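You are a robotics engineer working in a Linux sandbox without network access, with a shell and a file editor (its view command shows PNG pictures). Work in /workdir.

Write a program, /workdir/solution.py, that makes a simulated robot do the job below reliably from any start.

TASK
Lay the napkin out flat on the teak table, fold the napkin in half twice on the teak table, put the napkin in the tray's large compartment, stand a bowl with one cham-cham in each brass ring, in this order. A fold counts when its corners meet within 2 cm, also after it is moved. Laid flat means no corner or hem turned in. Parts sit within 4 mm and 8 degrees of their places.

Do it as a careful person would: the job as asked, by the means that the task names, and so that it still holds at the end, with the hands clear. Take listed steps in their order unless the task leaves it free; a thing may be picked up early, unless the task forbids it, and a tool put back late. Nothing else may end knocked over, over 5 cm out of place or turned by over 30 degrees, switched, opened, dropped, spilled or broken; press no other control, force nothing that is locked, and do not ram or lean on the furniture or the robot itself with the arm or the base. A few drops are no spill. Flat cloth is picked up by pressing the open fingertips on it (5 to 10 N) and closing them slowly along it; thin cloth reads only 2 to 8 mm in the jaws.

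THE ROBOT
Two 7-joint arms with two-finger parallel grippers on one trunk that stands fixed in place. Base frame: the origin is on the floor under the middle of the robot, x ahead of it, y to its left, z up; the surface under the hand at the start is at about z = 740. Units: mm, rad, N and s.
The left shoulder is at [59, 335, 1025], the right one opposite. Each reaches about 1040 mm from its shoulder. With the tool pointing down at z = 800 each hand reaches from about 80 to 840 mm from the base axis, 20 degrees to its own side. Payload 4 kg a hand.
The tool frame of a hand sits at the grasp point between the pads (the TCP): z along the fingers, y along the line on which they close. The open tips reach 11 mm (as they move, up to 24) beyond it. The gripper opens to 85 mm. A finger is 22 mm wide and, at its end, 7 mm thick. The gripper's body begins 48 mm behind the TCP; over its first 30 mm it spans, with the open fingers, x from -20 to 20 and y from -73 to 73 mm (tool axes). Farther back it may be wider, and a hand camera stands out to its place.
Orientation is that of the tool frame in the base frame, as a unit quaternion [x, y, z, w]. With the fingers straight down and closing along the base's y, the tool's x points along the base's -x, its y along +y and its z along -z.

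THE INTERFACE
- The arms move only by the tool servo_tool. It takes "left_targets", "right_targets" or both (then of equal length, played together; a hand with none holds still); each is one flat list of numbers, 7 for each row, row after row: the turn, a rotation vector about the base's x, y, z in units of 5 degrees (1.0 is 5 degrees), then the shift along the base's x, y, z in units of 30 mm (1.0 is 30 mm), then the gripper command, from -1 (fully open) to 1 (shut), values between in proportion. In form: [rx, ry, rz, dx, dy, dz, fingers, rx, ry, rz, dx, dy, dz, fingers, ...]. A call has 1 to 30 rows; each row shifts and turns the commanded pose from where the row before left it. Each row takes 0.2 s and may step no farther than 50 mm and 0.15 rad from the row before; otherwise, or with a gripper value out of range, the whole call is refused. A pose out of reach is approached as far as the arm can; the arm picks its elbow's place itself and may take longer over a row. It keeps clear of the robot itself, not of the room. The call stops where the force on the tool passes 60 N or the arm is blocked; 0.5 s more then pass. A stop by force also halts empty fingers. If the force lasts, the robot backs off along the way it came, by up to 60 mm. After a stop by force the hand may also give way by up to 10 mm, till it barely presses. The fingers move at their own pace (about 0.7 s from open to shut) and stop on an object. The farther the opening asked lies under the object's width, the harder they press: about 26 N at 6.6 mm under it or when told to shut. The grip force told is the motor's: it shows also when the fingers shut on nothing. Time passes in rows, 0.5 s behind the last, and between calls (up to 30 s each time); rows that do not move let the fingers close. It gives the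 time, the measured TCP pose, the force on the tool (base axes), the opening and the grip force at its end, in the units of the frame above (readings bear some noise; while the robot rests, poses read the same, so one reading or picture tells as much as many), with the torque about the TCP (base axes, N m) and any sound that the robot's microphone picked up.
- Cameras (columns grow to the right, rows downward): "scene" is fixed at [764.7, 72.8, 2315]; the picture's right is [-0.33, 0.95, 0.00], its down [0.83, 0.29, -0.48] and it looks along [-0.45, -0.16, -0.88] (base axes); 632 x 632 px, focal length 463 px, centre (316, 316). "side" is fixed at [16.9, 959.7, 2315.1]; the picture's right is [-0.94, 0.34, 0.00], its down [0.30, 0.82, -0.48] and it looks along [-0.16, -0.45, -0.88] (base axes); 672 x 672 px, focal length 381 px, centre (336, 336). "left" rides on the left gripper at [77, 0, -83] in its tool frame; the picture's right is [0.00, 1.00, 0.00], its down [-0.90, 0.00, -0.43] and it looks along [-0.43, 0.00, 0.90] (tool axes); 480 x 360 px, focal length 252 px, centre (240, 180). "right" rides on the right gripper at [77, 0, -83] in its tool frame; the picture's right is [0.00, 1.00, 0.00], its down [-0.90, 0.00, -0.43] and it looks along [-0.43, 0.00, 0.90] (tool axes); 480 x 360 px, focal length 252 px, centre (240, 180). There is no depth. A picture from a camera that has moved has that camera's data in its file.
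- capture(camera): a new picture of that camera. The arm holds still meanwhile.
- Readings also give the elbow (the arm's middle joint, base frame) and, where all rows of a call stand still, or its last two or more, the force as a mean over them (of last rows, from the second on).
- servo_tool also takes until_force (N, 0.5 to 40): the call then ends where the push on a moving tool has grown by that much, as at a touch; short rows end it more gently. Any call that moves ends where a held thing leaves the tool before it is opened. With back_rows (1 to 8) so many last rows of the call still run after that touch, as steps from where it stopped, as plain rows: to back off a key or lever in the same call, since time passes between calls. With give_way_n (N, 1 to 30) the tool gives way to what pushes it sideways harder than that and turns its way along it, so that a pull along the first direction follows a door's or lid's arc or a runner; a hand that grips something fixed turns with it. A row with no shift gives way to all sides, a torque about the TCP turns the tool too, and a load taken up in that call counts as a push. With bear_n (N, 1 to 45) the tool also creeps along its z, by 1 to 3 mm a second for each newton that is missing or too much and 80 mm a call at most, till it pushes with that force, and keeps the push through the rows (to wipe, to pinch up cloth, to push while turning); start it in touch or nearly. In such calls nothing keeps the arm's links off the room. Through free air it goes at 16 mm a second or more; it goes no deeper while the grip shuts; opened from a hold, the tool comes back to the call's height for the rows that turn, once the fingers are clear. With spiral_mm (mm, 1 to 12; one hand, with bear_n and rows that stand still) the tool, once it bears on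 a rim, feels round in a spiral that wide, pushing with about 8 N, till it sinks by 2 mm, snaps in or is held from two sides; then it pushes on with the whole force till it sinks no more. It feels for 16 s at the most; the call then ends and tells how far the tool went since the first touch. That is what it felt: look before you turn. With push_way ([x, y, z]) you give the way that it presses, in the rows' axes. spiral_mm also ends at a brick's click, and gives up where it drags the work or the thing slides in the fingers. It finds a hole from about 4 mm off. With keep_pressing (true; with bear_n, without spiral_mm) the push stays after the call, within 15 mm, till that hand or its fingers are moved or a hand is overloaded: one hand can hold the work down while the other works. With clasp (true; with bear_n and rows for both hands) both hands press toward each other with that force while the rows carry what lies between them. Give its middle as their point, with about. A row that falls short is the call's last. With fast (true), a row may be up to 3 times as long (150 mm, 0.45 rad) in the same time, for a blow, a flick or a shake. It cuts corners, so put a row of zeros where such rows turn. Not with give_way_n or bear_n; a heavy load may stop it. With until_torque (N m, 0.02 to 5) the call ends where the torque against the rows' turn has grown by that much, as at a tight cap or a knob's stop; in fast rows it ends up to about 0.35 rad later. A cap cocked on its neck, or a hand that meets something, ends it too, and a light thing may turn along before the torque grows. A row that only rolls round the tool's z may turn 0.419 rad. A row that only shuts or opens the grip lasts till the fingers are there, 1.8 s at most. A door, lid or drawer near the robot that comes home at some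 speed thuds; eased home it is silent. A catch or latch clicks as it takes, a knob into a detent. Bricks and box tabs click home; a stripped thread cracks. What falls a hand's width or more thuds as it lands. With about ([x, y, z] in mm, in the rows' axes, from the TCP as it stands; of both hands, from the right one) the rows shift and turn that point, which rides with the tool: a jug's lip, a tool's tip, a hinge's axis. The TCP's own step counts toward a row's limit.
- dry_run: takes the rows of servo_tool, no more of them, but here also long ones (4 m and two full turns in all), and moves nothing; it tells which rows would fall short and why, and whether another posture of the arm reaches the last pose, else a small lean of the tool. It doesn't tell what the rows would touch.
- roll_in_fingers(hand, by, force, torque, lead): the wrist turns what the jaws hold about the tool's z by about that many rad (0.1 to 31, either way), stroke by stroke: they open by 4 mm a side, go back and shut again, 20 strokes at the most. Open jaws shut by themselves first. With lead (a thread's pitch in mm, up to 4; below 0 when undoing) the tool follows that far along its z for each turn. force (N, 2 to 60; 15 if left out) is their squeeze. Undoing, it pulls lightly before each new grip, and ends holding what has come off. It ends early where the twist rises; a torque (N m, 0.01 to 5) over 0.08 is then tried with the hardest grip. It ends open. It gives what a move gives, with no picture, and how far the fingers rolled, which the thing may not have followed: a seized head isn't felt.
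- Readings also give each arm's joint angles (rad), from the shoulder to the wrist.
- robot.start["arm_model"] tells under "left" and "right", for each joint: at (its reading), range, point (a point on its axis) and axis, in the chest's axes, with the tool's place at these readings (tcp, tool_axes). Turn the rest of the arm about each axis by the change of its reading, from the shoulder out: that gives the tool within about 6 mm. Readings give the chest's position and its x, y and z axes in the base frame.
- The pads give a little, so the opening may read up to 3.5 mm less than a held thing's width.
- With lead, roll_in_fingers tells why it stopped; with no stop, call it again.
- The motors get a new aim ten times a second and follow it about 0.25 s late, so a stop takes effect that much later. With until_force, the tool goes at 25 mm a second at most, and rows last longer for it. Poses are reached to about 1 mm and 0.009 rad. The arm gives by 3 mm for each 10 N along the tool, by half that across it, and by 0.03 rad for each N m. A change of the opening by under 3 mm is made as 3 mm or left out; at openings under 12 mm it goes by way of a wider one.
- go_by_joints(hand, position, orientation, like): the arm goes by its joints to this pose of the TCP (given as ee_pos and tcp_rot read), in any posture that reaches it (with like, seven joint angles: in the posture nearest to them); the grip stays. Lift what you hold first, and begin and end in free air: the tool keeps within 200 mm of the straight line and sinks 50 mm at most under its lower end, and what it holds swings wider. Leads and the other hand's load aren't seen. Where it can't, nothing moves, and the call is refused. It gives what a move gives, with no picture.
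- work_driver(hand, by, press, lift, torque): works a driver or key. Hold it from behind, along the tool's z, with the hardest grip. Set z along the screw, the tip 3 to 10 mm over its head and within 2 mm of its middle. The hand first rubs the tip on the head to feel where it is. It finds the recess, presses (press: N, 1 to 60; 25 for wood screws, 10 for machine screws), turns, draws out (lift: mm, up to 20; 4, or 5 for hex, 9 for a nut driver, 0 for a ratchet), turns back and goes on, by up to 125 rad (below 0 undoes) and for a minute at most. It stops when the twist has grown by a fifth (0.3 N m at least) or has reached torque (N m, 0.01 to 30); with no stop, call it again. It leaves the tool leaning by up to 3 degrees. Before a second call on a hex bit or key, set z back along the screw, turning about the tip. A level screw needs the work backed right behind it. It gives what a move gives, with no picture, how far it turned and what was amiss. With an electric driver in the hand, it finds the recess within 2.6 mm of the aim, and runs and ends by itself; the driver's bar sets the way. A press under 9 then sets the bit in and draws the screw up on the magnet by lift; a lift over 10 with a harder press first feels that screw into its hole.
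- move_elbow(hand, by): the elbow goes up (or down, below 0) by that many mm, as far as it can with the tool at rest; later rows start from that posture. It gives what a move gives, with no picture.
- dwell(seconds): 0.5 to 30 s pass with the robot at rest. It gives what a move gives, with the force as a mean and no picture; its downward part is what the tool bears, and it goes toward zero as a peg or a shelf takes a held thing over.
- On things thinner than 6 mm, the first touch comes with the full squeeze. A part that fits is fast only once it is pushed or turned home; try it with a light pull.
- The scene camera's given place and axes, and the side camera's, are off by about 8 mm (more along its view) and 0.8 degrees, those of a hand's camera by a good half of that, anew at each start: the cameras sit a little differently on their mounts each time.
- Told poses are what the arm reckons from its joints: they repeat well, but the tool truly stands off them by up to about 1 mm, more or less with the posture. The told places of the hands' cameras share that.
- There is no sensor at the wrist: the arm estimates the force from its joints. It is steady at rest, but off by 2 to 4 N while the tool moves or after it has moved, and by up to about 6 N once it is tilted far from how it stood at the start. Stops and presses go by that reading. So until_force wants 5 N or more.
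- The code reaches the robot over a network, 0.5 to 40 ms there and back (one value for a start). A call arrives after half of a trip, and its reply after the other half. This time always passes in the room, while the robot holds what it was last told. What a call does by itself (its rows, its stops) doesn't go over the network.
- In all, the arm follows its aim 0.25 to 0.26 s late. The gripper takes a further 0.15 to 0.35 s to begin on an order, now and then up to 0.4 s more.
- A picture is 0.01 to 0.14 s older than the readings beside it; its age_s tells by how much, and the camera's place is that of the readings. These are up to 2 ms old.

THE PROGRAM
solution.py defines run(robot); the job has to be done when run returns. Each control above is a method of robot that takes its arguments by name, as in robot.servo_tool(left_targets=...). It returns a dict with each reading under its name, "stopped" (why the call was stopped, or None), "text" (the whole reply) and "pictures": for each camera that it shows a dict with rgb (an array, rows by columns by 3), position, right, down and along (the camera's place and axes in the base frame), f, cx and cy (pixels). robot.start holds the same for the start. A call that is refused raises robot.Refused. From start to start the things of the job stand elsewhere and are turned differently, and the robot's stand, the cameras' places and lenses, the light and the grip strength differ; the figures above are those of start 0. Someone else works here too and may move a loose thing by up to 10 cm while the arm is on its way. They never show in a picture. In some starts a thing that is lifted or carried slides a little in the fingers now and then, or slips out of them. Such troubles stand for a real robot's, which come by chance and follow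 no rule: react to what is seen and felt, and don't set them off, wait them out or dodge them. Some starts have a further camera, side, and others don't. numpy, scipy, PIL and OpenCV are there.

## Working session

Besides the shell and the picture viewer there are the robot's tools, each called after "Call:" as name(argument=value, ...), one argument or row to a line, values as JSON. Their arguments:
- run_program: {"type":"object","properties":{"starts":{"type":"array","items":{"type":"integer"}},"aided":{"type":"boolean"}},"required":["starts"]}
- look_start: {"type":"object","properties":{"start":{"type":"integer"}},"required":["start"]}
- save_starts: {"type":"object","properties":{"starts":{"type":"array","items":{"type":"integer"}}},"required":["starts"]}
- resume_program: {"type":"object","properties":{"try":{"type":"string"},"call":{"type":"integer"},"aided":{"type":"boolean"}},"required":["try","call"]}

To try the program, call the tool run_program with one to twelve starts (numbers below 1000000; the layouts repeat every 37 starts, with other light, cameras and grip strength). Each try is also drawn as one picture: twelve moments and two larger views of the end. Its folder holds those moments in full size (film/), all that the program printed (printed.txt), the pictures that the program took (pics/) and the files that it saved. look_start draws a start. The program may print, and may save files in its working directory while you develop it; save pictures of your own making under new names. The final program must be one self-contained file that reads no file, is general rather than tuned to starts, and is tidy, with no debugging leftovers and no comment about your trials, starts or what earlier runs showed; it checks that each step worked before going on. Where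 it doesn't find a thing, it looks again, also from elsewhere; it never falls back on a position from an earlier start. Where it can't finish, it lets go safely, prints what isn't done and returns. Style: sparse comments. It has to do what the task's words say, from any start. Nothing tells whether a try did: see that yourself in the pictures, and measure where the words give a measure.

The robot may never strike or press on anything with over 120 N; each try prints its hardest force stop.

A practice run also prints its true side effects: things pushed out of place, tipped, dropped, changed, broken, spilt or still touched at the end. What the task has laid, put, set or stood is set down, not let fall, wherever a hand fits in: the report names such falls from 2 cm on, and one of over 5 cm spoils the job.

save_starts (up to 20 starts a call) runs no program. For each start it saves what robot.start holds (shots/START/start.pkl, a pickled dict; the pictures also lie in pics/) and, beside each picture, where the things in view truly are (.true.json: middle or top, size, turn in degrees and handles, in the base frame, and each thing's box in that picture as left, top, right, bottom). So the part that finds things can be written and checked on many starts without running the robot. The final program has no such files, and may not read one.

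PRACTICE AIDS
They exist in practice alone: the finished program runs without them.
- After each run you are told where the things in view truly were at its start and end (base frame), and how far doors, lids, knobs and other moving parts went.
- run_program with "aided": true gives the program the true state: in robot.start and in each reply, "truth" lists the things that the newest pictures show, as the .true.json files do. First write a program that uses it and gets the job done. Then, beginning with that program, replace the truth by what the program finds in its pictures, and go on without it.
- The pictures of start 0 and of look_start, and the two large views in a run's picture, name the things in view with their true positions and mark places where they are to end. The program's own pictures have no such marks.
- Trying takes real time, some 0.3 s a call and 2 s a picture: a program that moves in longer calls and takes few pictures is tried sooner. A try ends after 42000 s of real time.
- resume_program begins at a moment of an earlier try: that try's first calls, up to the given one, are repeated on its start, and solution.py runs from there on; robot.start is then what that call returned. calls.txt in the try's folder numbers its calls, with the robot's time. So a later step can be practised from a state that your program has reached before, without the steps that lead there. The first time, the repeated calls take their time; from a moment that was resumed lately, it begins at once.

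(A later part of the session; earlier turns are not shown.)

```bash
cd /workdir; cat dev/p4.py
```

```text
# ---------------------------------------------------------------- the napkin

def raised(poses, by, width=None, **pace):
    return dict({hand: changed(p, z=p[2] + by, width=width) for hand, p in poses.items()}, **pace)


def upright(hand, p):
    """The pose, leaning only so that both fingertips stay equally high, with their lowest edge at its height."""
    p = leaned(hand, p, way(p[3]), 2 * max(0, int(20 - norm(p[4:6]) / 2)))
    return changed(p, z=p[2] + FINGER / 2 * abs(tool_frame(p)[1].as_matrix()[2, 0]))


def first_possible(plan, options):
    for option in options[:-1]:
        with contextlib.suppress(Trouble):
            return plan(*option)
    return plan(*options[-1])


class Hold:
    """The hands that hold the napkin, moved as one."""

    def __init__(self, grips, may_lean=None):
        self.centre, self.may_lean = np.mean([p[:2] for p in grips.values()], 0), may_lean
        self.grips = {hand: changed(p, -self.centre) for hand, p in grips.items()}

    def but(self, wider=0.0, turn=0.0, splay=0.0):
        """The same hold, with the hands farther apart, turned, or leaning toward their own sides."""
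        spin = np.array([way(turn), way(turn + 90)])
        return Hold({hand: pose((p[:2] + wider * unit(p[:2])) @ spin, 0, p[3] + turn, 0, p[4:6] @ spin - (0, SIDE[hand] * splay))
                     for hand, p in self.grips.items()}, self.may_lean)

    def at(self, xy, height, width=0, step=30):
        leg = {'step': step}
        for hand, p in self.grips.items():
            p = changed(p, xy, CLOTH + height, width)
            p[3] = nearest(yaws(hand, p, p[3], 5), p[3])
            leg[hand] = leaned(hand, p, self.may_lean)
            leg[hand][2] += FINGER / 2 * np.sin(np.radians(norm(leg[hand][4:6]))) + width / 2 * abs(tool_frame(leg[hand])[1].as_matrix()[2, 1])
            if height < 10:
                with contextlib.suppress(Trouble):
                    leg[hand] = upright(hand, p)
        return leg

    def laying(self, end, ahead, hanging, brush, low):
        """Legs that brush the hanging edge along the table, so that it trails, and lay the rest after it."""
        curve = ((0.85, hanging - 20), (0.62, 0.72 * hanging), (0.42, 0.54 * hanging), (0.26, 0.33 * hanging), (0.15, 0.15 * hanging))
        return [self.at(end - (0.85 * hanging + 15 + brush) * ahead, hanging + 14),
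                *(self.at(end - (left * hanging + 15) * ahead, height, step=22) for left, height in curve),
                self.at(end - 15 * ahead, low, step=14), self.at(end, low, step=9)]

    def releasing(self, end, ahead, drag):
        """Legs that set the pinches down, draw the corners out of them, and slide on until the cloth behind is smooth."""
        wide = self.but(wider=26)
        return [self.at(end, -1.5, step=7), {}, *(self.but(wider=width / 2).at(end, -1.5, width) for width in range(7, 43, 7)), {}, {},
                wide.at(end, -1.5, 42, step=4), wide.at(end + drag * ahead, -1.5, 42, step=8), {}, wide.at(end + drag * ahead, 60, 42)]


def by_corners(half, hands=HANDS):
    return Hold({hand: pose((0, half * SIDE[hand]), 0, 180 * SIDE[hand], 0) for hand in hands})


class Folder:
    """Spreads, folds and stows the napkin."""

    def __init__(self, scene, server):
        self.scene, self.arms, self.server = scene, scene.arms, server
        self.pushed, self.pulls, self.straight, self.misses, self.folded = 0.0, 0, 0, 0, False

    @property
    def front(self):
        """Where the near hem of the flat napkin is to lie."""
        return max(self.scene.table[0, 0] + 35, min(300, self.scene.table[1, 0] - 470))

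    def room(self, centre, radius):
        """How wide a lane a dish leaves for the napkin beside the tray."""
        beside = self.front - 40 - radius < centre[0] < self.front + NAPKIN + 60 + radius
        return centre[1] - radius - self.scene.tray[1, 1] if beside else np.inf

    @property
    def lane(self):
        return self.scene.tray[1, 1] + min(LANE + 25, *(self.room(*dish) for dish in self.scene.dishes())) / 2

    @property
    def middle(self):
        return np.array([self.front + NAPKIN / 2, self.lane])

    @property
    def crease_place(self):
        """Where the first crease is to lie: far enough from the shoulders for a leaning hand to take it."""
        left, right = (abs(self.lane - SHOULDER[hand][1]) for hand in HANDS)
        return np.array([max(self.front + 50, 296 + np.sqrt(max(272 ** 2 - left ** 2, 0)), 500 - 0.65 * right), self.lane])

    @property
    def compartment(self):
        low, high = self.scene.tray
        return np.array([high[0] - (high[1] - low[1]) / 2, (low[1] + high[1]) / 2])

    def clear_lane(self):
        """Tells whether anything had to be moved."""
        scene, moved = self.scene, False
        for index, bowl in enumerate(scene.bowls):
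            if self.room(bowl, BOWL_RADIUS) < LANE - 12:
                hand = nearer_hand(bowl + (0, 200))
                spot = scene.free_spot(bowl, [hand], bowl, scene.tray[1, 1] + LANE + 15 + BOWL_RADIUS)
                self.server.move_bowl(hand, index, spot)
                moved = True
        by = min(LANE - self.room(scene.plate, PLATE_RADIUS), 40 - self.pushed)
        if by > 12:
            self.server.push_plate(by)
            self.pushed, moved = self.pushed + by, True
        return moved

    def grip(self, hand, spot, yaw, width, lean=(0, 0)):
        """A pose with both fingertips on the cloth, clear of the dishes and the tray's walls."""
        tips = [spot + side * (width / 2 + 4) * way(yaw + 90) for side in (1, -1)]
        if not all(self.scene.free(tip, 11) for tip in tips) or not any(abs(turn - yaw) < 1 for turn in yaws(hand, spot, yaw, 360)):
            raise Trouble('the fingers have no room')
        p = pose(spot, CLOTH + self.scene.floor(spot) - TABLE, yaw, width, lean)
        if width:
            return upright(hand, p)
        p = leaned(hand, p, most=30)
        return changed(p, z=p[2] + FINGER / 2 * np.sin(np.radians(norm(p[4:6]))))

    def hover(self, grips):
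        self.arms.travel({hand: leaned(hand, changed(grip, z=CLEAR)) for hand, grip in grips.items()})

    def centred(self, hand, grip):
        """The grip, shifted so that the stripe below the hand runs midway between the fingers."""
        plan = Plan([self.arms.look(hand, past_fingers=True)], CLOTH, grip, 40, 0.5)
        return changed(grip, plan.stripe(grip[:2], way(grip[3] + 90)) - grip[:2])

    def press(self, grips, force):
        """Sets the fingertips on the cloth; gives the poses at which they bear with this force."""
        arms = self.arms
        pressed = {hand: changed(grip, z=grip[2] - 0.33 * force) for hand, grip in grips.items()}
        arms.move(raised(pressed, 28), rest=2)
        unloaded = {hand: arms.force(hand)[2] for hand in grips}
        arms.move(raised(pressed, 6, step=12), pressed, rest=2)
        for hand in grips:
            missing = force - (arms.force(hand)[2] - unloaded[hand])
            pressed[hand] = changed(pressed[hand], z=pressed[hand][2] - np.clip(0.3 * missing, -4, 2) * (abs(missing) > 2))
        return pressed

    def pinch(self, grips, still=None, least=1.0):
        """Presses the open fingertips on the cloth and closes them along it. Still tells on which side a tip stays put."""
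        arms, pressed = self.arms, self.press(grips, PRESS)
        opening = max(grip[6] for grip in grips.values())
        legs = [{hand: changed(p, done * opening / 2 * still[hand] if still else 0, width=(1 - done) * opening)
                 for hand, p in pressed.items()} for done in np.linspace(0, 1, int(opening / 6.5) + 1)]
        arms.move(*legs, rest=2)
        for eased in (0, 1, 2):
            if max(arms.width(hand) for hand in grips) > 3.2:
                arms.move(raised(legs[-1], eased), rest=2)
        with contextlib.suppress(Trouble):
            arms.move(raised(legs[-1], 8, step=8), rest=1)
        self.check_hold(grips, least)
        arms.move(raised(legs[-1], 25, step=9))

    def check_hold(self, hands, least=1.0):
        if min(map(self.arms.width, hands)) < least:
            raise Trouble('the fingers do not hold the cloth')

    def hems(self, cloth):
        """Pairs of tips for the two hands, those most like the ends of the near hem first."""
        pairs = []
        for first, second in itertools.permutations(cloth.corners, 2):
            chord, arc = first.place - second.place, (second.index - first.index) % len(cloth.outline)
            if 110 < norm(chord) < NAPKIN + 25 and chord[1] > 0.2 * norm(chord) and arc < 0.55 * len(cloth.outline):
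                cost = abs(arc - NAPKIN) / 150 + 0.8 * (1 - unit(chord)[1]) + 0.001 * (first.place + second.place)[0]
                pairs.append((cost - first.likeness - second.likeness, {'left': first, 'right': second}))
        return [tips for _, tips in sorted(pairs, key=lambda pair: pair[0])]

    def corner_grip(self, hand, tip, yaw):
        """A pinch that closes along the hem from this tip toward the other hand."""
        side = heading(tip.inward) + 45 * SIDE[hand]
        return self.grip(hand, tip.place + 14 * way(side) + FIRST_STRIPE * way(side - 90 * SIDE[hand]), yaw, PINCH)

    def corner_grips(self, tips):
        """Pinches for two tips, or None where the hands cannot make them."""
        square = heading(tips['left'].place - tips['right'].place) - 90
        askew = {hand: wrapped(heading(tip.inward) + 45 * SIDE[hand] - square) for hand, tip in tips.items()}
        for most in (40, 25):
            with contextlib.suppress(Trouble):
                grips = {hand: self.corner_grip(hand, tip, square + np.clip(askew[hand], -most, most) + 180 * SIDE[hand])
                         for hand, tip in tips.items()}
                if max(map(abs, askew.values())) < most + 20 and gap_between(*grips.values()) > 30:
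                    return grips

    def pinch_corners(self, grips):
        self.hover(grips)
        self.pinch(grips, {hand: way(grip[3] + 90 * SIDE[hand]) for hand, grip in grips.items()})

    def pulling(self, tips):
        """Where shut fingers start and end that slide two tips apart, or None where the hands cannot do it."""
        scene, starts, ends = self.scene, {}, {}
        along = unit(unit(tips['left'].place - tips['right'].place) + (0, 0.5))
        half = (NAPKIN / 2 - 12) * along
        middle = (tips['left'].place + tips['right'].place) / 2 + 12 * left_of(along)
        middle = np.array([np.clip(middle[0], scene.table[0, 0] + 40 + abs(half[0]), self.front + 220),
                           np.clip(middle[1], self.lane - 145 + half[1], self.lane + 145 - half[1])])
        with contextlib.suppress(Trouble):
            for hand, tip in tips.items():
                spots = [tip.place + depth * tip.inward for depth in (14, 24, 34, 44)]
                spot = next((spot for spot in spots if scene.free(spot, 16)), spots[0])
                turn = wrapped(heading(along) - 90 - 45 * SIDE[hand] - heading(tip.inward))
                end = middle + SIDE[hand] * half + spot - spots[0]
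                yaw = nearest(yaws(hand, end, heading(tip.inward) + turn + 90, 180), 210 * SIDE[hand])
                starts[hand] = self.grip(hand, spot, nearest(yaws(hand, spot, yaw - turn, 5), yaw - turn), 0)
                ends[hand] = self.grip(hand, end, yaw, 0)
            if gap_between(*starts.values()) > 8:
                return starts, ends

    def pull_apart(self, starts, ends):
        self.hover(starts)
        pressed = self.press(starts, 6)
        ends = {hand: changed(ends[hand], z=ends[hand][2] + pressed[hand][2] - starts[hand][2]) for hand in HANDS}
        self.arms.move(pressed, dict(ends, step=9), {}, raised(ends, 30, step=15))

    def stretch(self, half, xy, height):
        """Takes the hands apart until the cloth between them is just taut."""
        pulls = []
        while half < NAPKIN / 2 - 8:
            half += 4
            self.arms.move(by_corners(half).at(xy, height))
            self.check_hold(HANDS)
            pulls.append((self.arms.force('right')[1] - self.arms.force('left')[1]) / 2)
            tension = pulls[-1] - min(2.2, np.median(pulls[:-1] or [2.2]))
            if tension > 2.3:
                return by_corners(half + (0.6 - tension) / 1.2)
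        return by_corners(half)

    def spreading(self, hold, turn, brush):
        """Legs that turn the hanging napkin and lay it out with its held hem leading."""
        ahead = way(180 + turn)
        end = self.middle + (NAPKIN / 2 - 34) * ahead
        start = end - (0.85 * HANGING + 15 + brush) * ahead
        if start[0] > self.arms.wall - 120:
            raise Trouble('the wall is too near')
        turned = [hold.but(turn=done * turn, splay=done * 14 * bool(turn)) for done in (0.33, 0.67, 1)]
        legs = [hold.at(self.middle + (k + 1) / 3 * (start - self.middle), NAPKIN + 10, step=22) for k, hold in enumerate(turned)]
        return [*legs, {'rows': 3}, *turned[-1].laying(end, ahead, HANGING, brush, 4), *turned[-1].releasing(end, ahead, 20)]

    def scraping(self, hold, hand):
        """Legs that draw the corner below this hand out over the tray's rim, which catches it where it is turned under."""
        rim = self.scene.tray[1] - (156 + 22 * SIDE[hand], 0)
        turned = [hold.but(turn=-90 * done, splay=14 * done) for done in (0.33, 0.67, 1)]
        swing = [hold.at(self.middle + (k + 1) / 3 * (rim - (0, 115) - self.middle), NAPKIN + 10, step=22) for k, hold in enumerate(turned)]
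        stroke = [turned[-1].at(rim + (0, ahead), HANGING - lower, step=20) for ahead, lower in ((-115, -14), (-40, 20), (50, 70), (200, 70))]
        return [*swing, *stroke, *(hold.at(self.middle, NAPKIN + 10, step=22) for hold in (*turned[::-1], hold))]

    def spread(self, grips, turn, tucked=None):
        """Hangs the napkin up by two tips and lays it out. Turned, it lies with a side hem toward the robot."""
        self.pinch_corners(grips)
        left, right = (self.arms.pose[hand][:2] for hand in HANDS)
        half, self.scene.napkin = np.clip(norm(left - right) / 2 - 6, 72, 93), self.middle
        self.arms.move(by_corners(half).at((0.35 * (left + right)[0] + 0.3 * self.middle[0], self.lane), 150),
                       by_corners(half).at(self.middle, NAPKIN + 20, step=36))
        hold = self.stretch(half, self.middle, NAPKIN + 20)
        if tucked:
            with contextlib.suppress(Trouble):
                self.arms.move(*self.scraping(hold, tucked))
        ways = [(hold, side, brush) for side in (turn, -turn) for brush in (170, 130, 90, 60) if brush <= {0: 170, -90: 130, 90: 90}[side]]
        self.arms.move(*first_possible(self.spreading, ways))

    def toss(self, cloth):
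        """Takes the napkin by its best tip and draws it out, so that it lies in a new way."""
        options = []
        for tip, hand in itertools.product(cloth.corners, HANDS):
            for yaw in yaws(hand, tip.place, heading(tip.inward) + 225 * SIDE[hand], 360):
                with contextlib.suppress(Trouble):
                    options.append((abs(abs(yaw) - 180) / 900 - tip.likeness, {hand: self.corner_grip(hand, tip, yaw)}))
        options = [grips for _, grips in sorted(options, key=lambda option: option[0])]
        for hand, yaw in itertools.product(HANDS, (180, 90)):
            with contextlib.suppress(Trouble):
                options.append({hand: self.grip(hand, cloth.centre, yaw * SIDE[hand], PINCH)})
        if not options:
            raise Trouble('the napkin offers no place to pinch')
        grips = options[self.misses % len(options)]
        self.pinch_corners(grips)
        self.draw_out(*grips)

    def draw_out(self, hand):
        """Drags the napkin aslant by one tip, so that a hem from it trails toward the other hand."""
        hold, ahead = by_corners(0, [hand]), way(180 - 38 * SIDE[hand])
        end = np.array([self.front + 40, self.lane + 105 * SIDE[hand]])
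        self.scene.napkin, self.folded = self.middle + (50, 0), False
        self.arms.move({OTHER[hand]: aside(OTHER[hand]), hand: leaned(hand, changed(self.arms.pose[hand], z=CLOTH + 250))})
        self.arms.move(*first_possible(hold.laying, [(end, ahead, hanging, 60, 4) for hanging in (330, 250, 170)]), *hold.releasing(end, ahead, 10))

    def let_go(self):
        """Lays down cloth that is still held up."""
        arms = self.arms
        hands = [hand for hand, p in arms.pose.items() if p[6] < 1 and arms.width(hand) > 0.6 and p[2] > CLOTH + 40]
        if len(hands) == 1:
            self.draw_out(*hands)
        elif hands:
            self.scene.napkin = self.middle
            hold = Hold(arms.pose)
            arms.move(hold.at(self.middle + (80, 0), arms.pose['left'][2] - CLOTH), hold.at(self.middle - (100, 0), 14))

    def open_up(self, cloth):
        """Takes one step toward a flat napkin. A hem hangs straight below a true corner, and the next hang is by that hem."""
        for tips in self.hems(cloth)[:4] if self.misses < 2 and not self.folded else ():
            grips, pull = self.corner_grips(tips), self.pulling(tips)
            chord = norm(tips['left'].place - tips['right'].place)
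            heaped = cloth.area < 0.5 * NAPKIN ** 2 and chord < 280
            if pull and self.pulls < (heaped if grips else 2):
                self.pulls += 1
                return self.pull_apart(*pull)
            if grips:
                clean = all(tip.clean for tip in tips.values()) or chord > 296 and min(tip.square for tip in tips.values()) > 0.65
                if clean and cloth.tucked() and self.straight < 3:
                    self.pulls, self.straight = 0, self.straight + 1
                    return self.spread(grips, 0, cloth.tucked())
                self.pulls, self.straight = 0, self.straight + 1 if clean and self.straight < 2 else 0
                return self.spread(grips, 0 if self.straight else 90 * SIDE[max(HANDS, key=lambda hand: tips[hand].likeness)])
        self.pulls = 0
        self.toss(cloth)

    def attempt(self, step, cloth):
        """Takes a step, recovers if need be, and looks at what came of it."""
        try:
            step(cloth)
            self.misses = 0
        except Trouble as trouble:
            self.misses += 1
            recover(self, trouble)
        return self.scene.look_at_napkin()

    def lay_flat(self):
        self.scene.survey()
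        cloth = self.scene.look_at_napkin(None if self.clear_lane() else self.scene.shots[-2:])
        for _ in range(12):
            off = cloth.centre - self.middle
            if cloth.lies_flat() and off[0] < 50 and abs(off[1]) < 40 and abs(cloth.skew()) < 20 and self.misses < 3:
                return cloth
            cloth = self.attempt(self.open_up, cloth)
            if self.clear_lane():
                cloth = self.scene.look_at_napkin()
        raise Trouble('the napkin does not lie flat')

    def folding(self, lift, hold, end, ahead, hanging, brush):
        """Legs that lift the napkin by its middle, so that the halves hang together, lay them down and tip the crease over."""
        start, *legs = hold.laying(end, ahead, hanging, brush, 13)
        return ([lift, dict(raised({hand: start[hand] for hand in hold.grips}, 14), step=20), {'rows': 4}, start, *legs],
                [dict(hold.at(end + 12 * ahead, 13, 24), rows=2), {}, {}, hold.at(end + 43 * ahead, 14, 24, step=12),
                 hold.at(end + 43 * ahead, 60, 24)])

    def fold(self, grips, moves, centre, least=1.0):
        self.pinch(grips, least=least)
        self.folded, self.scene.napkin = True, centre
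        for legs in moves:
            self.arms.move(*legs)

    def fold_first(self, cloth):
        near_right, far_right, far_left, near_left = cloth.quadrangle()
        along = unit(far_right + far_left - near_right - near_left)
        middles = {'left': (near_left + far_left) / 2, 'right': (near_right + far_right) / 2}
        grips = {}
        for hand, side in SIDE.items():
            yaw = heading(along) + 90 * side
            grips[hand] = self.grip(hand, middles[hand] - 15 * way(yaw), yaw, PINCH)
        self.hover(grips)
        grips = {hand: self.centred(hand, grip) for hand, grip in grips.items()}
        hold, end = Hold(grips), self.crease_place
        lift = hold.at(hold.centre, HALF_HANGING + 28, step=20)
        self.fold(grips, self.folding(lift, hold.but(turn=-heading(along)), end, way(180), HALF_HANGING, 110), end + (50, 0))

    def fold_second(self, cloth):
        """Takes the napkin's centre, where the layers are joined, and tips it so that all corners hang straight below."""
        near_right, far_right, far_left, near_left = cloth.quadrangle()
        out, edge = left_of(unit(near_right + far_right - far_left - near_left)), (near_right + near_left) / 2
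        options = []
        for hand, lean, bearing, brush in itertools.product(HANDS, (45, 39, 33), (-142, -125, -108, -90), (200, 160, 120, 80)):
            with contextlib.suppress(Trouble):
                spot = edge + (8 + 4 * self.misses + FINGER / 2 * np.cos(np.radians(lean))) * out
                grip = self.grip(hand, spot, heading(out) + 180 * SIDE[hand], PINCH, lean * out)
                ahead, end = way(bearing), np.array([self.front + 190 + bearing, self.scene.tray[1, 1] + 78])
                hold = Hold({hand: pose(spot + 60 * out, 0, grip[3], 0, grip[4:6] - 42 * out)})
                lift, hold.may_lean = hold.at(hold.centre, QUARTER_HANGING + 28, step=20), -ahead
                moves = self.folding(lift, hold.but(turn=bearing + 90 - heading(out)), end, ahead, QUARTER_HANGING, brush)
                start = moves[0][3][hand]
                if all(self.scene.free(xy, 12) for xy in np.linspace(end, start[:2] - 15 * ahead, 20)) and foremost(start) < self.arms.wall:
                    strain = 0.008 * norm(start[4:6]) ** 2 - 0.1 * brush - 2.5 * grip[4:6] @ out + 0.03 * bearing
                    options.append((strain, hand, grip, moves, end - 105 * ahead))
        if not options:
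            raise Trouble('the napkin is out of reach')
        _, hand, grip, moves, centre = min(options, key=lambda option: option[0])
        self.hover({hand: grip})
        self.fold({hand: self.centred(hand, grip)}, moves, centre, least=1.45)

    def smooth(self, cloth):
        """Wipes the top layer from the crease toward its free corner, with a touch that is barely felt at first."""
        corners, crease = cloth.square()
        across, stroke = left_of(crease), 26 if inside(self.scene.tray, cloth.centre) else 42
        spot = corners[1] - 38 * crease + 80 * across
        hand = min(HANDS, key=lambda hand: norm(spot - SHOULDER[hand][:2]))
        start = self.grip(hand, spot, nearest(yaws(hand, spot, heading(across), 180), 180 * SIDE[hand]), 0, -12 * across)
        end = changed(start, stroke * across, z=start[2] + 0.8)
        self.hover({hand: start})
        self.arms.move(raised({hand: start}, 30), rest=2)
        self.arms.move(raised({hand: start}, 3, step=10), {}, {hand: end, 'step': 5}, raised({hand: end}, 30, step=15))

    def stow(self, cloth):
        """Scoops up the second crease and draws the napkin over the rim into the large compartment."""
        corners = cloth.square()[0]
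        crease = unit(corners[1] - corners[0])
        spot, end = corners[:2].mean(0) - 8 * crease + 12 * left_of(crease), self.compartment + (-8, -58)
        hand = min(HANDS, key=lambda hand: max(norm(place - SHOULDER[hand][:2]) for place in (spot, end)))
        grips = {hand: self.grip(hand, spot, heading(crease) + 180 * SIDE[hand], 40) + (0, 0, 0.5, 0, *(7 * left_of(crease)), 0)}
        self.hover(grips)
        self.pinch(grips, {hand: left_of(crease)})
        hold, self.scene.napkin = by_corners(0, [hand]), self.compartment
        self.arms.move(hold.at((end[0], self.scene.tray[1, 1]), 42, step=12), hold.at(end + (0, 40), 36, step=16), hold.at(end, 14, step=10))
        self.arms.move(dict(hold.at(end - (0, 10), 14, 24), rows=2), {}, {}, hold.at(end - (0, 24), 22, 24, step=8),
                       hold.at(end - (0, 40), 28, 24, step=8), hold.at(end - (0, 40), 70, 24))

    def stowed(self, cloth):
        return cloth.quartered() and abs(cloth.outline - self.compartment).max() < 108

    def advance(self, step, cloth, before, after):
        """Repeats a step for as long as it leaves the napkin as it was."""
        for _ in range(3):
            cloth = self.attempt(step, cloth)
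            if after(cloth):
                return cloth
            if not before(cloth):
                break
        raise Trouble('the napkin does not lie as it should')

    def tidy(self, cloth, wipes):
        """Smooths the top layer at least so many times, and until it reaches the corners below."""
        for done in range(3):
            if done >= wipes and cloth.shortfall() < 9:
                break
            cloth = self.attempt(self.smooth, cloth)
        return cloth

    def fold_and_stow(self):
        cloth = self.advance(self.fold_first, self.lay_flat(), Cloth.lies_flat, Cloth.halved)
        cloth = self.tidy(self.advance(self.fold_second, cloth, Cloth.halved, Cloth.quartered), 1)
        cloth = self.advance(self.stow, cloth, lambda cloth: cloth.quartered() and not inside(self.scene.tray, cloth.centre), self.stowed)
        self.tidy(cloth, 0)


def recover(folder, trouble):
    """Sets down what the hands hold and opens them."""
    print('Trying again:', trouble)
    arms = folder.arms
    for step in (folder.server.put_back, folder.let_go):
        with contextlib.suppress(Trouble):
            step()
    for hand in HANDS:
        with contextlib.suppress(Trouble):
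            p = arms.pose[hand]
            if p[6] < OPEN:
                arms.move({hand: changed(p, z=p[2] + 3, width=min(OPEN, max(p[6], arms.width(hand) + 12, 34))), 'rows': 2}, rest=2)


def run(robot):
    scene = Scene(Arms(robot))
    server = Server(scene)
    folder = Folder(scene, server)
    for job, tries, name in ((folder.fold_and_stow, TRIES, 'the napkin is not folded twice and in the tray'),
                             (server.serve, 8, 'the bowls are not in the rings with a cham-cham each')):
        for _ in range(tries):
            try:
                job()
                break
            except Trouble as trouble:
                recover(folder, trouble)
        else:
            print('Not done:', name)
    with contextlib.suppress(Trouble):
        scene.arms.travel({})
```

```bash
cd /workdir; cat dev/p1.py
```

```text
"""Lay out and fold the napkin, put it in the tray, and serve two bowls of cham-cham."""
import contextlib
import itertools

import cv2
import numpy as np
from scipy import ndimage
from scipy.optimize import minimize
from scipy.spatial.transform import Rotation

TABLE, TABLE_SIZE = 740.0, np.array([580.0, 955.0])
NAPKIN, FIRST_STRIPE = 310.0, 31.0
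TRAY_FLOOR, TRAY_RIM, TRAY_SIZE = TABLE + 4, TABLE + 18, (310.0, 210.0)
RING_TOP, RING_INNER, RING_OUTER = TABLE + 8, 36.0, 41.0
BOWL_RADIUS, BOWL_HEIGHT = 37.5, 28.0
PLATE_RADIUS, PLATE_RIM, PLATE_FLOOR = 70.0, TABLE + 16, TABLE + 5
SWEET_LENGTH, SWEET_WIDTH, SWEET_HEIGHT = 46.0, 24.0, 20.0

HANDS = ('left', 'right')
SIDE = {'left': 1, 'right': -1}
OTHER = {'left': 'right', 'right': 'left'}
SHOULDER = {hand: np.array([59.0, 335.0 * side, 1025.0]) for hand, side in SIDE.items()}
CAMERA_AT = np.array([77.0, 0.0, -83.0])
CAMERA_AXES = np.array([[0, 1, 0], [-0.9027, 0, -0.4302], [-0.4302, 0, 0.9027]])
UPPER_ARM, FOREARM, WRIST = 420.8, 314.4, 309.5
DOWN = Rotation.from_quat([0, 1, 0, 0])
OPEN = 85.0
CLEAR, CARRY = TABLE + 100, 38.0
CLOTH, LANE = TABLE + 1.4, 355.0
FINGER, PINCH, PRESS = 22.0, 46.0, 7.5
HANGING, HALF_HANGING, QUARTER_HANGING = 256.0, 136.0, 203.0
TRIES = 4


class Trouble(Exception):
    """A step did not work out."""


def norm(v):
    return float(np.linalg.norm(v))


def unit(v):
    return np.asarray(v, float) / (norm(v) + 1e-9)


def heading(v):
    return float(np.degrees(np.arctan2(v[1], v[0])))


def way(degrees):
    return np.array([np.cos(np.radians(degrees)), np.sin(np.radians(degrees))])


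def wrapped(degrees):
    return (degrees + 180) % 360 - 180


def left_of(v):
    return np.array([-v[1], v[0]])


# ---------------------------------------------------------------- pictures

def mount_offset(picture):
    """Shift (mm) and roll (rad) of a hand camera on its mount, from the edges of the open pads."""
    edges = [((11, 44, 6), (11, 44, -23.5), (0, 1, 0), 2), ((11, 49.2, -2), (11, 49.2, -23.5), (0, -1, 0), 2),
             ((11, 45, -25.5), (11, 48.2, -25.5), (0, 0, 1), 2), ((11, 43, 8.7), (11, 44, 8.7), (0, 0, 1), 0),
             ((-11, 42.5, 4), (-11, 42.5, -20), (-1, 0, 0), 0), ((7, 42.5, 11.8), (-6, 42.5, 11.8), (0, 0, 1), 0)]
    pairs, channels = [], []
    for (start, end, brighter, channel), side in itertools.product(edges, (1, -1)):
        line = np.linspace(start, end, 8)
        pairs.append(np.stack([line + 0.5 * np.array(brighter), line - 0.5 * np.array(brighter)]) * (1, side, 1))
        channels += [channel] * 8
    points = (np.concatenate(pairs, 1) - CAMERA_AT) @ CAMERA_AXES.T
    root = np.sqrt(picture['rgb'].astype(np.float32))

    def contrast(image, guesses, enough):
        seen = points - guesses[:, None, None, :3]
        u, v = np.moveaxis(seen[..., :2] / seen[..., 2:] * picture['f'], -1, 0)
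        roll = guesses[:, 3, None, None] / 200
        where = [picture['cy'] - 0.5 + v + roll * u, picture['cx'] - 0.5 + u - roll * v, np.broadcast_to(channels, u.shape)]
        level = ndimage.map_coordinates(image, where, order=1)
        return np.tanh((level[:, 0] - level[:, 1]) / enough).mean(1)

    grid = np.mgrid[-11:12, -11:12, -18:19:2, 0:1].reshape(4, -1).T.astype(float)
    likely = -0.004 * ((grid[:, :3] / (3, 3, 6)) ** 2).sum(1)
    best = grid[np.argmax(contrast(cv2.GaussianBlur(root, (0, 0), 1.5), grid, 0.5) + likely)]
    fine = cv2.GaussianBlur(root, (0, 0), 0.8)
    best = minimize(lambda guess: -contrast(fine, guess[None], 20)[0], best, method='Nelder-Mead',
                    options={'initial_simplex': np.vstack([best, best + np.eye(4)]), 'xatol': 0.03, 'fatol': 5e-5}).x
    return best[:3] - (0, 0, 1), best[3] / 200


class Shot:
    """A picture from a hand camera, with the mount's offset taken out."""

    def __init__(self, picture, offset, past_fingers=False):
        axes = np.array([picture['right'], picture['down'], picture['along']], float)
        self.rgb = picture['rgb'].astype(np.float32)
        self.centre = np.array(picture['position']) + offset[0] @ axes
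        self.axes = Rotation.from_rotvec([0, 0, offset[1]]).as_matrix() @ axes
        self.f, self.cx, self.cy = picture['f'], picture['cx'], picture['cy']
        self.past_fingers = past_fingers

    def sample(self, points):
        """The colours at these points, and which of them are in view and clear of the open fingers."""
        seen = (points - self.centre) @ self.axes.T
        u, v = np.moveaxis(seen[..., :2] / np.maximum(seen[..., 2:], 1) * self.f, -1, 0)
        inside = (abs(u) < self.cx - 2) & (abs(v) < self.cy - 2)
        clear = (v < 25 + 0.5 * np.maximum(abs(u) - 135, 0)) | ((abs(u) < 64) & (v < 130)) | self.past_fingers
        colours = cv2.remap(self.rgb, (u + self.cx - 0.5).astype(np.float32), (v + self.cy - 0.5).astype(np.float32),
                            cv2.INTER_CUBIC)
        return np.maximum(colours, 0), inside & clear


class Plan:
    """The level z seen from straight above, put together from shots. Rows run along x, columns along y."""

    def __init__(self, shots, z, centre, half, scale):
        size = np.broadcast_to(2 * np.asarray(half) / scale, 2).astype(int)
        self.shots, self.scale, self.origin = shots, scale, np.asarray(centre[:2], float) - half
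        self.xy = self.origin + scale * np.moveaxis(np.mgrid[:size[0], :size[1]], 0, -1)
        points = np.dstack([self.xy, np.full(size, z)])
        self.rgb, best = np.zeros((*size, 3), np.float32), np.zeros(size)
        for shot in shots:
            colours, clear = shot.sample(points)
            shared = clear & (best > 0)
            pale = shared & np.all([rgb.min(-1) > 0.5 * rgb.max(-1) + 10 for rgb in (colours, self.rgb)], 0)
            shared = pale if pale.sum() * scale ** 2 > 6000 else shared
            if shared.sum() > 500:
                colours *= np.median((self.rgb[shared] + 4) / (colours[shared] + 4), 0)
            steepness = clear * (shot.centre[2] - z) / np.linalg.norm(points - shot.centre, axis=-1)
            self.rgb[steepness > best] = colours[steepness > best]
            best = np.maximum(best, steepness)
        self.seen = best > 0
        level = np.log(self.blur(self.rgb, 1.0) + 4)
        self.red, self.yellow, self.light = level[..., 0] - level[..., 1], level[..., 1] - level[..., 2], level[..., 1]
        self.woody = np.minimum(self.red, self.yellow)
        self.teal = self.seen & (self.red < -0.3)
        self.cream = np.clip((self.yellow - self.red) / 0.2, 0, 1.2) * (self.red < 0.36) * ~self.teal
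        self.brass = self.seen * np.clip((self.yellow - np.maximum(self.red, 0) - 0.1) / 0.3, 0, 1)

    def blur(self, image, mm):
        return cv2.GaussianBlur(image.astype(np.float32), (0, 0), mm / self.scale)

    def disc(self, mm):
        width = 2 * max(1, round(mm / self.scale)) + 1
        return cv2.getStructuringElement(cv2.MORPH_ELLIPSE, (width, width))

    def shape(self, mask, operation, mm):
        return cv2.morphologyEx(mask.astype(np.uint8), operation, self.disc(mm)) > 0

    def within(self, centre, radius):
        return np.linalg.norm(self.xy - centre, axis=-1) < radius

    def at(self, image, points):
        index = (np.asarray(points) - self.origin) / self.scale
        return ndimage.map_coordinates(image.astype(np.float32), np.moveaxis(index, -1, 0), order=1)

    def peaks(self, score, least, apart):
        found, score = [], score.copy()
        while score.max() > least:
            index = np.unravel_index(np.argmax(score), score.shape)
            found.append(self.xy[index])
            score[self.within(self.xy[index], apart)] = least
        return found

    def ovals(self, length, width, headings=(0,), fill=None):
        """For each heading and centre, how well an oval with these half axes runs along edges and encloses the fill."""
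        root = self.blur(np.sqrt(self.rgb), max(0.8, 0.7 * self.scale))
        gx, gy = (np.gradient(root, axis=axis) for axis in (0, 1))
        gain = self.shape(self.seen, cv2.MORPH_ERODE, 3 * self.scale) / ((gx ** 2 + gy ** 2).sum(-1) + 0.25)
        edges = ((gx + 1j * gy) ** 2).sum(-1) * gain
        reach = int(length / self.scale) + 6
        grid = self.scale * np.moveaxis(np.mgrid[-reach:reach + 1, -reach:reach + 1], 0, -1)
        scores = []
        for along in map(way, headings):
            level = np.linalg.norm(grid @ np.array([along / length, left_of(along) / width]).T, axis=-1)
            normal = np.gradient(level, axis=0) + 1j * np.gradient(level, axis=1) + 1e-9
            outside = (level - 1) / abs(normal)
            band = np.exp(-0.5 * outside ** 2)
            turn = band * (normal / abs(normal)) ** 2 / band.sum()
            scores.append(correlate(edges.real, turn.real) + correlate(edges.imag, turn.imag))
            if fill is not None:
                inner, outer = outside < 0, (outside > 0) & (outside < 5)
                scores[-1] += correlate(fill, inner / inner.sum() - outer / outer.sum())
        return np.array(scores)

    def stripe(self, point, across):
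        """The middle of the napkin's stripe that runs past a point, or the point itself where none shows."""
        offsets = np.arange(-28, 28, 0.25)
        band = point + offsets[:, None, None] * across + np.outer(np.arange(-9, 10), left_of(across))
        profile = np.median(self.at(self.red - self.yellow, band), 1)
        profile = (ndimage.gaussian_filter1d(profile, 10) - ndimage.gaussian_filter1d(profile, 32)) * (abs(offsets) < 20)
        return point + offsets[np.argmax(profile)] * across * (profile.max() > 0.015)

    def share(self, mask, radius):
        """For each centre, the share of a disc that the mask covers."""
        return correlate(mask & self.seen, self.disc(radius) / self.disc(radius).sum())


def correlate(image, kernel):
    return cv2.filter2D(image.astype(np.float32), -1, kernel, borderType=cv2.BORDER_CONSTANT)


def largest(mask, weight=None):
    labels, count = ndimage.label(mask)
    if not count:
        return mask
    return labels == 1 + np.argmax(ndimage.sum(mask if weight is None else weight, labels, range(1, count + 1)))


def find_table(plan):
    """Lower and upper corner of the teak top: the box of its size that holds the most light wood."""
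    wood = plan.seen & (plan.woody > 0.2)
    if wood.sum() * plan.scale ** 2 < 40000:
        return None
    wood &= plan.light > np.percentile(plan.light[wood], 70) - 0.65
    wood &= plan.woody > 0.5 * np.median(plan.woody[wood])
    score = ndimage.uniform_filter(wood - 0.3 * plan.seen, np.round(TABLE_SIZE / plan.scale).astype(int), mode='constant')
    return plan.xy[score > score.max() - 0.001].mean(0) + np.outer((-0.5, 0.5), TABLE_SIZE)


def find_tray(plan, allowed):
    """Lower and upper corner of the tray's rim. Its floor may be white with glare, so the walls have to do."""
    walls = plan.shape(plan.seen & allowed & (plan.red < -0.25), cv2.MORPH_OPEN, 1.5)
    tray = walls & largest(plan.shape(walls, cv2.MORPH_DILATE, 9))
    if not tray.any() or abs(np.ptp(plan.xy[tray], axis=0) - TRAY_SIZE).max() > 18:
        return None
    return np.array([plan.xy[tray].min(0), plan.xy[tray].max(0)])


def find_rings(plan):
    reach = int((RING_OUTER + 6) / plan.scale)
    radius = plan.scale * np.hypot(*np.mgrid[-reach:reach + 1, -reach:reach + 1])
    ring = (radius > RING_INNER) & (radius < RING_OUTER)
    around = (abs(radius - RING_INNER + 3) < 2) | (abs(radius - RING_OUTER - 3) < 2)
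    score = correlate(plan.blur(plan.brass, 0.8), ring / ring.sum() - around / around.sum())
    return plan.peaks(score, 0.25, 2 * RING_OUTER)


def find_dishes(plan, radius, allowed=True):
    """Centres of round grey or white dishes, the clearest first. An empty ring in glare is none."""
    grey = plan.share((plan.red < 0.3) & ~plan.teal & (plan.light > 3), radius - 4)
    around = plan.share(plan.brass > 0.5, 45) - 0.44 * plan.share(plan.brass > 0.5, 30)
    wood, sweet = plan.share(plan.red > 0.3, radius + 25), plan.share(plan.cream > 0.5, 18)
    return [centre for centre in plan.peaks(plan.ovals(radius, radius)[0] * (grey > 0.4) * allowed, 0.4, 1.7 * radius)
            if plan.at(grey, [centre]) > 0.6 and plan.at((around < 0.1) | (wood > 0.3) | (sweet > 0.3), [centre])]


def find_sweets(plan, allowed=True):
    """Centre and heading of each cham-cham, the clearest first."""
    headings = np.arange(0, 180, 6)
    scores = plan.ovals(SWEET_LENGTH / 2, SWEET_WIDTH / 2, headings, plan.cream)
    best = scores.max(0) * (plan.share(plan.cream > 0.4, 8) > 0.7) * allowed
    return [(centre, headings[np.argmax([plan.at(score, [centre])[0] for score in scores])])
            for centre in plan.peaks(best, 0.85, SWEET_WIDTH - 2)]


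class Corner:
    """A tip of the napkin's outline: its place, the ways its two edges leave it, and how like a true corner it is."""

    def __init__(self, index, place, ahead, back):
        self.index, self.place, self.ahead, self.back = index, place, ahead, back
        self.inward = unit(left_of(ahead) - left_of(back))
        self.angle = float(np.degrees(np.arccos(np.clip(ahead @ back, -1, 1))))
        self.square = self.pattern = 0.0

    @property
    def clean(self):
        return self.square > 0.7 and self.pattern > 0.64

    @property
    def likeness(self):
        return self.square + max(self.pattern, 0)


class Cloth:
    """The napkin as it lies in a plan."""

    def __init__(self, plan, allowed):
        self.plan = plan
        pale = plan.seen & allowed & (plan.red > -0.2) & (plan.light > 2.6)
        pink = plan.red - plan.yellow
        stripes = pale & (pink > 0.03) & (plan.woody < 0.35)
        weight = pale & (plan.red > -0.05) & (pink > -0.3)
        pink = np.maximum(pink - plan.blur(pink * weight, 9) / (plan.blur(weight, 9) + 1e-3), 0) * weight
        stripes &= plan.blur(pink, 1.3) > 0.09
        core = largest(plan.shape(pale & (plan.woody < 0.3), cv2.MORPH_OPEN, 4), stripes)
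        if (core & stripes).sum() * plan.scale ** 2 < 300:
            raise Trouble('the napkin is not in view')
        around = plan.shape(stripes & core, cv2.MORPH_DILATE, 5)
        white = np.median(plan.woody[around])
        self.mask = self.grow(around & (plan.woody < white + 0.07) & (plan.red > white - 0.1), ~pale, white)
        self.pink = plan.blur(np.minimum(pink, 0.14) * self.mask, 1.5)
        self.area = self.mask.sum() * plan.scale ** 2
        self.centre = plan.xy[self.mask].mean(0)
        self.whole = not (plan.shape(self.mask, cv2.MORPH_DILATE, 4) & ~np.pad(plan.seen[1:-1, 1:-1], 1)).any()
        self.outline = self.trace()
        self.corners = self.find_corners()

    def grow(self, seeds, barred, white):
        """Floods from the stripes and from plain wood and tray, so that glare beside the cloth is left out."""
        plan = self.plan
        plain = (plan.woody > white + 0.23) | (plan.red < white - 0.2)
        markers = np.where(barred | plan.shape(plain, cv2.MORPH_ERODE, 2), 1, 2 * seeds)
        relief = np.dstack([250 * plan.woody + 60, 70 * np.log(plan.blur(plan.rgb[..., 2], 1) + 4) - 150, 0 * plan.woody])
        flooded = cv2.watershed(np.clip(relief, 0, 255).astype(np.uint8), markers.astype(np.int32))
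        mask = plan.blur(np.select([flooded == 2, flooded < 0], [1, 0.5]), 1.2) > 0.5
        return ndimage.binary_fill_holes(largest(plan.shape(mask, cv2.MORPH_OPEN, 2), seeds))

    def trace(self):
        """The outline, counterclockwise, a point for each millimetre."""
        contour = max(cv2.findContours(self.mask.astype(np.uint8), cv2.RETR_EXTERNAL, cv2.CHAIN_APPROX_NONE)[0], key=len)
        points = self.plan.origin + self.plan.scale * contour[:, 0, ::-1]
        if cv2.contourArea(points.astype(np.float32), oriented=True) < 0:
            points = points[::-1]
        points = ndimage.gaussian_filter1d(points, 1.0, axis=0, mode='wrap')
        run = np.r_[0, np.cumsum(np.linalg.norm(np.diff(points, axis=0), axis=1))]
        return np.column_stack([np.interp(np.arange(0, run[-1]), run, column) for column in points.T])

    def find_corners(self):
        outline = self.outline
        ahead, back = np.roll(outline, -14, 0) - outline, np.roll(outline, 14, 0) - outline
        inner = np.degrees(np.arctan2(back[:, 1], back[:, 0]) - np.arctan2(ahead[:, 1], ahead[:, 0])) % 360
        tips = list(np.flatnonzero((inner < 140) & (inner == ndimage.minimum_filter1d(inner, 25, mode='wrap'))))
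        for farthest in np.argmax(outline @ way(np.arange(45, 360, 90)), 0):
            if all(norm(outline[farthest] - outline[tip]) > 40 for tip in tips):
                tips.append(farthest)
        corners = []
        for index in tips:
            arms = [np.take(outline, index + sign * np.arange(5, 26), 0, mode='wrap') for sign in (1, -1)]
            ways = [unit(arm[10:].mean(0) - arm[:11].mean(0)) for arm in arms]
            normals = np.array([left_of(w) for w in ways])
            place = np.linalg.lstsq(normals, [n @ arm.mean(0) for n, arm in zip(normals, arms)], rcond=None)[0]
            corner = Corner(index, place if norm(place - outline[index]) < 7 else outline[index], *ways)
            self.judge(corner)
            corners.append(corner)
        return corners

    def judge(self, corner):
        """Compares the outline with a right angle, and the stripes with those of a true corner."""
        sides = np.array([way(heading(corner.inward) + turn) for turn in (-45, 45)])
        grid = np.moveaxis(np.mgrid[-13:28:2, -13:28:2], 0, -1)
        cloth, quadrant = self.plan.at(self.mask, corner.place + grid @ sides), (grid > 0).all(-1)
        weight = np.exp(-np.linalg.norm(grid, axis=-1) / 15)
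        corner.square = 1 - (weight * abs(cloth - quadrant)).sum() / (weight * quadrant).sum()
        sides = np.array([way(heading(corner.inward) + turn * np.clip(corner.angle, 76, 104)) for turn in (-0.5, 0.5)])
        grid = np.moveaxis(np.mgrid[4:52:2, 4:52:2], 0, -1)
        seen = (self.plan.at(self.pink, corner.place + grid @ sides) + 1e-6 * grid[..., 0]).ravel()
        corner.pattern = max(np.corrcoef(seen, np.exp(-0.5 * ((grid - stripes) / 4) ** 2).sum(-1).ravel())[0, 1]
                             for stripes in itertools.product(FIRST_STRIPE + np.array([-4, -1, 2, 5]), repeat=2))

    def quadrangle(self):
        """The corners near right, far right, far left and near left, by lines fitted to the sides."""
        box = cv2.boxPoints(cv2.minAreaRect(self.outline.astype(np.float32)))
        if cv2.contourArea(box, oriented=True) < 0:
            box = box[::-1]
        box = np.roll(box, -np.argmax((np.roll(box, -1, 0) - box)[:, 0] / np.linalg.norm(np.roll(box, -1, 0) - box, axis=1)), 0)
        sides = np.roll(box, -1, 0) - box
        gaps = np.array([(self.outline - start) @ left_of(unit(side)) for start, side in zip(box, sides)])
        lines = []
        for k in range(4):
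            points = self.outline[np.argmin(gaps, 0) == k]
            line = cv2.fitLine(points.astype(np.float32), cv2.DIST_HUBER, 0, 0.01, 0.01).ravel()
            lines.append((left_of(line[:2]), left_of(line[:2]) @ line[2:]))
        return np.array([np.linalg.lstsq([lines[k - 1][0], lines[k][0]], [lines[k - 1][1], lines[k][1]], rcond=None)[0]
                         for k in range(4)])

    def measures(self, short, long, spare):
        """Whether the napkin fills a rectangle of this size and stands out by no more than so much."""
        sides = np.sort(cv2.minAreaRect(self.outline.astype(np.float32))[1]) - (short, long)
        return self.whole and sides.min() > -10 and sides.max() < spare and self.area > 0.92 * short * long

    def halved(self):
        return self.measures(NAPKIN / 2, NAPKIN, 21)

    def quartered(self):
        return self.measures(NAPKIN / 2, NAPKIN / 2, 30)

    def square(self):
        """For the twice folded napkin: its corners from its old centre along the second crease and on, and the way of that crease."""
        corners = self.quadrangle()
        corners = np.roll(corners, -np.argmax([unit(corners[k - 3] - corners[k])[0] for k in range(4)]), 0)
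        return corners, unit(corners[1:3].sum(0) - corners[::3].sum(0))

    def shortfall(self):
        """How far the layers below stand out beyond the top layer's free corner, which its crossing stripes give away."""
        corners, crease = self.square()
        sides = np.array([crease, left_of(crease)])
        crossings = corners[2] + np.moveaxis(np.mgrid[-66:-12, -72:-12], 0, -1).reshape(-1, 2) @ sides
        guesses = []
        for turn in range(-15, 10, 3):
            ways = way(heading(crease) + turn + np.array([0, 90])).T
            arms = [self.plan.at(self.pink, crossings[:, None] + np.outer(np.arange(-50, 24, 2), w)).mean(1) for w in ways]
            score = arms[0] * arms[1]
            guesses.append((score.max(), *(crossings[np.argmax(score)] + FIRST_STRIPE * ways.sum(0))))
        beyond = (self.outline - max(guesses)[1:]) @ sides.T
        return norm([np.max(beyond[abs(beyond[:, 1 - k]) < 28, k], initial=0) for k in (0, 1)])

    def skew(self):
        corners = self.quadrangle()
        return heading(corners[1:3].sum(0) - corners[::3].sum(0))

    def tucked(self):
        """The side on which a far corner of the spread napkin is turned in, if any."""
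        gaps = [np.linalg.norm(self.outline - corner, axis=1).min() for corner in self.quadrangle()[1:3]]
        if self.area > 0.98 * NAPKIN ** 2 and 11 < max(gaps) < 30:
            return 'right' if gaps[0] > gaps[1] else 'left'

    def lies_flat(self):
        tips = [min(self.corners, key=lambda tip: norm(tip.place - corner)) for corner in self.quadrangle()]
        sides = np.array([norm(tips[k].place - tips[k - 1].place) for k in range(4)])
        diagonals = [norm(tips[k].place - tips[k + 2].place) for k in range(2)]
        return (self.whole and self.area > 0.98 * NAPKIN ** 2 and abs(sides - NAPKIN - 1).max() < 15
                and np.ptp(diagonals) < 26 and all(tip.square > 0.68 and tip.pattern > 0.55 for tip in tips))
```

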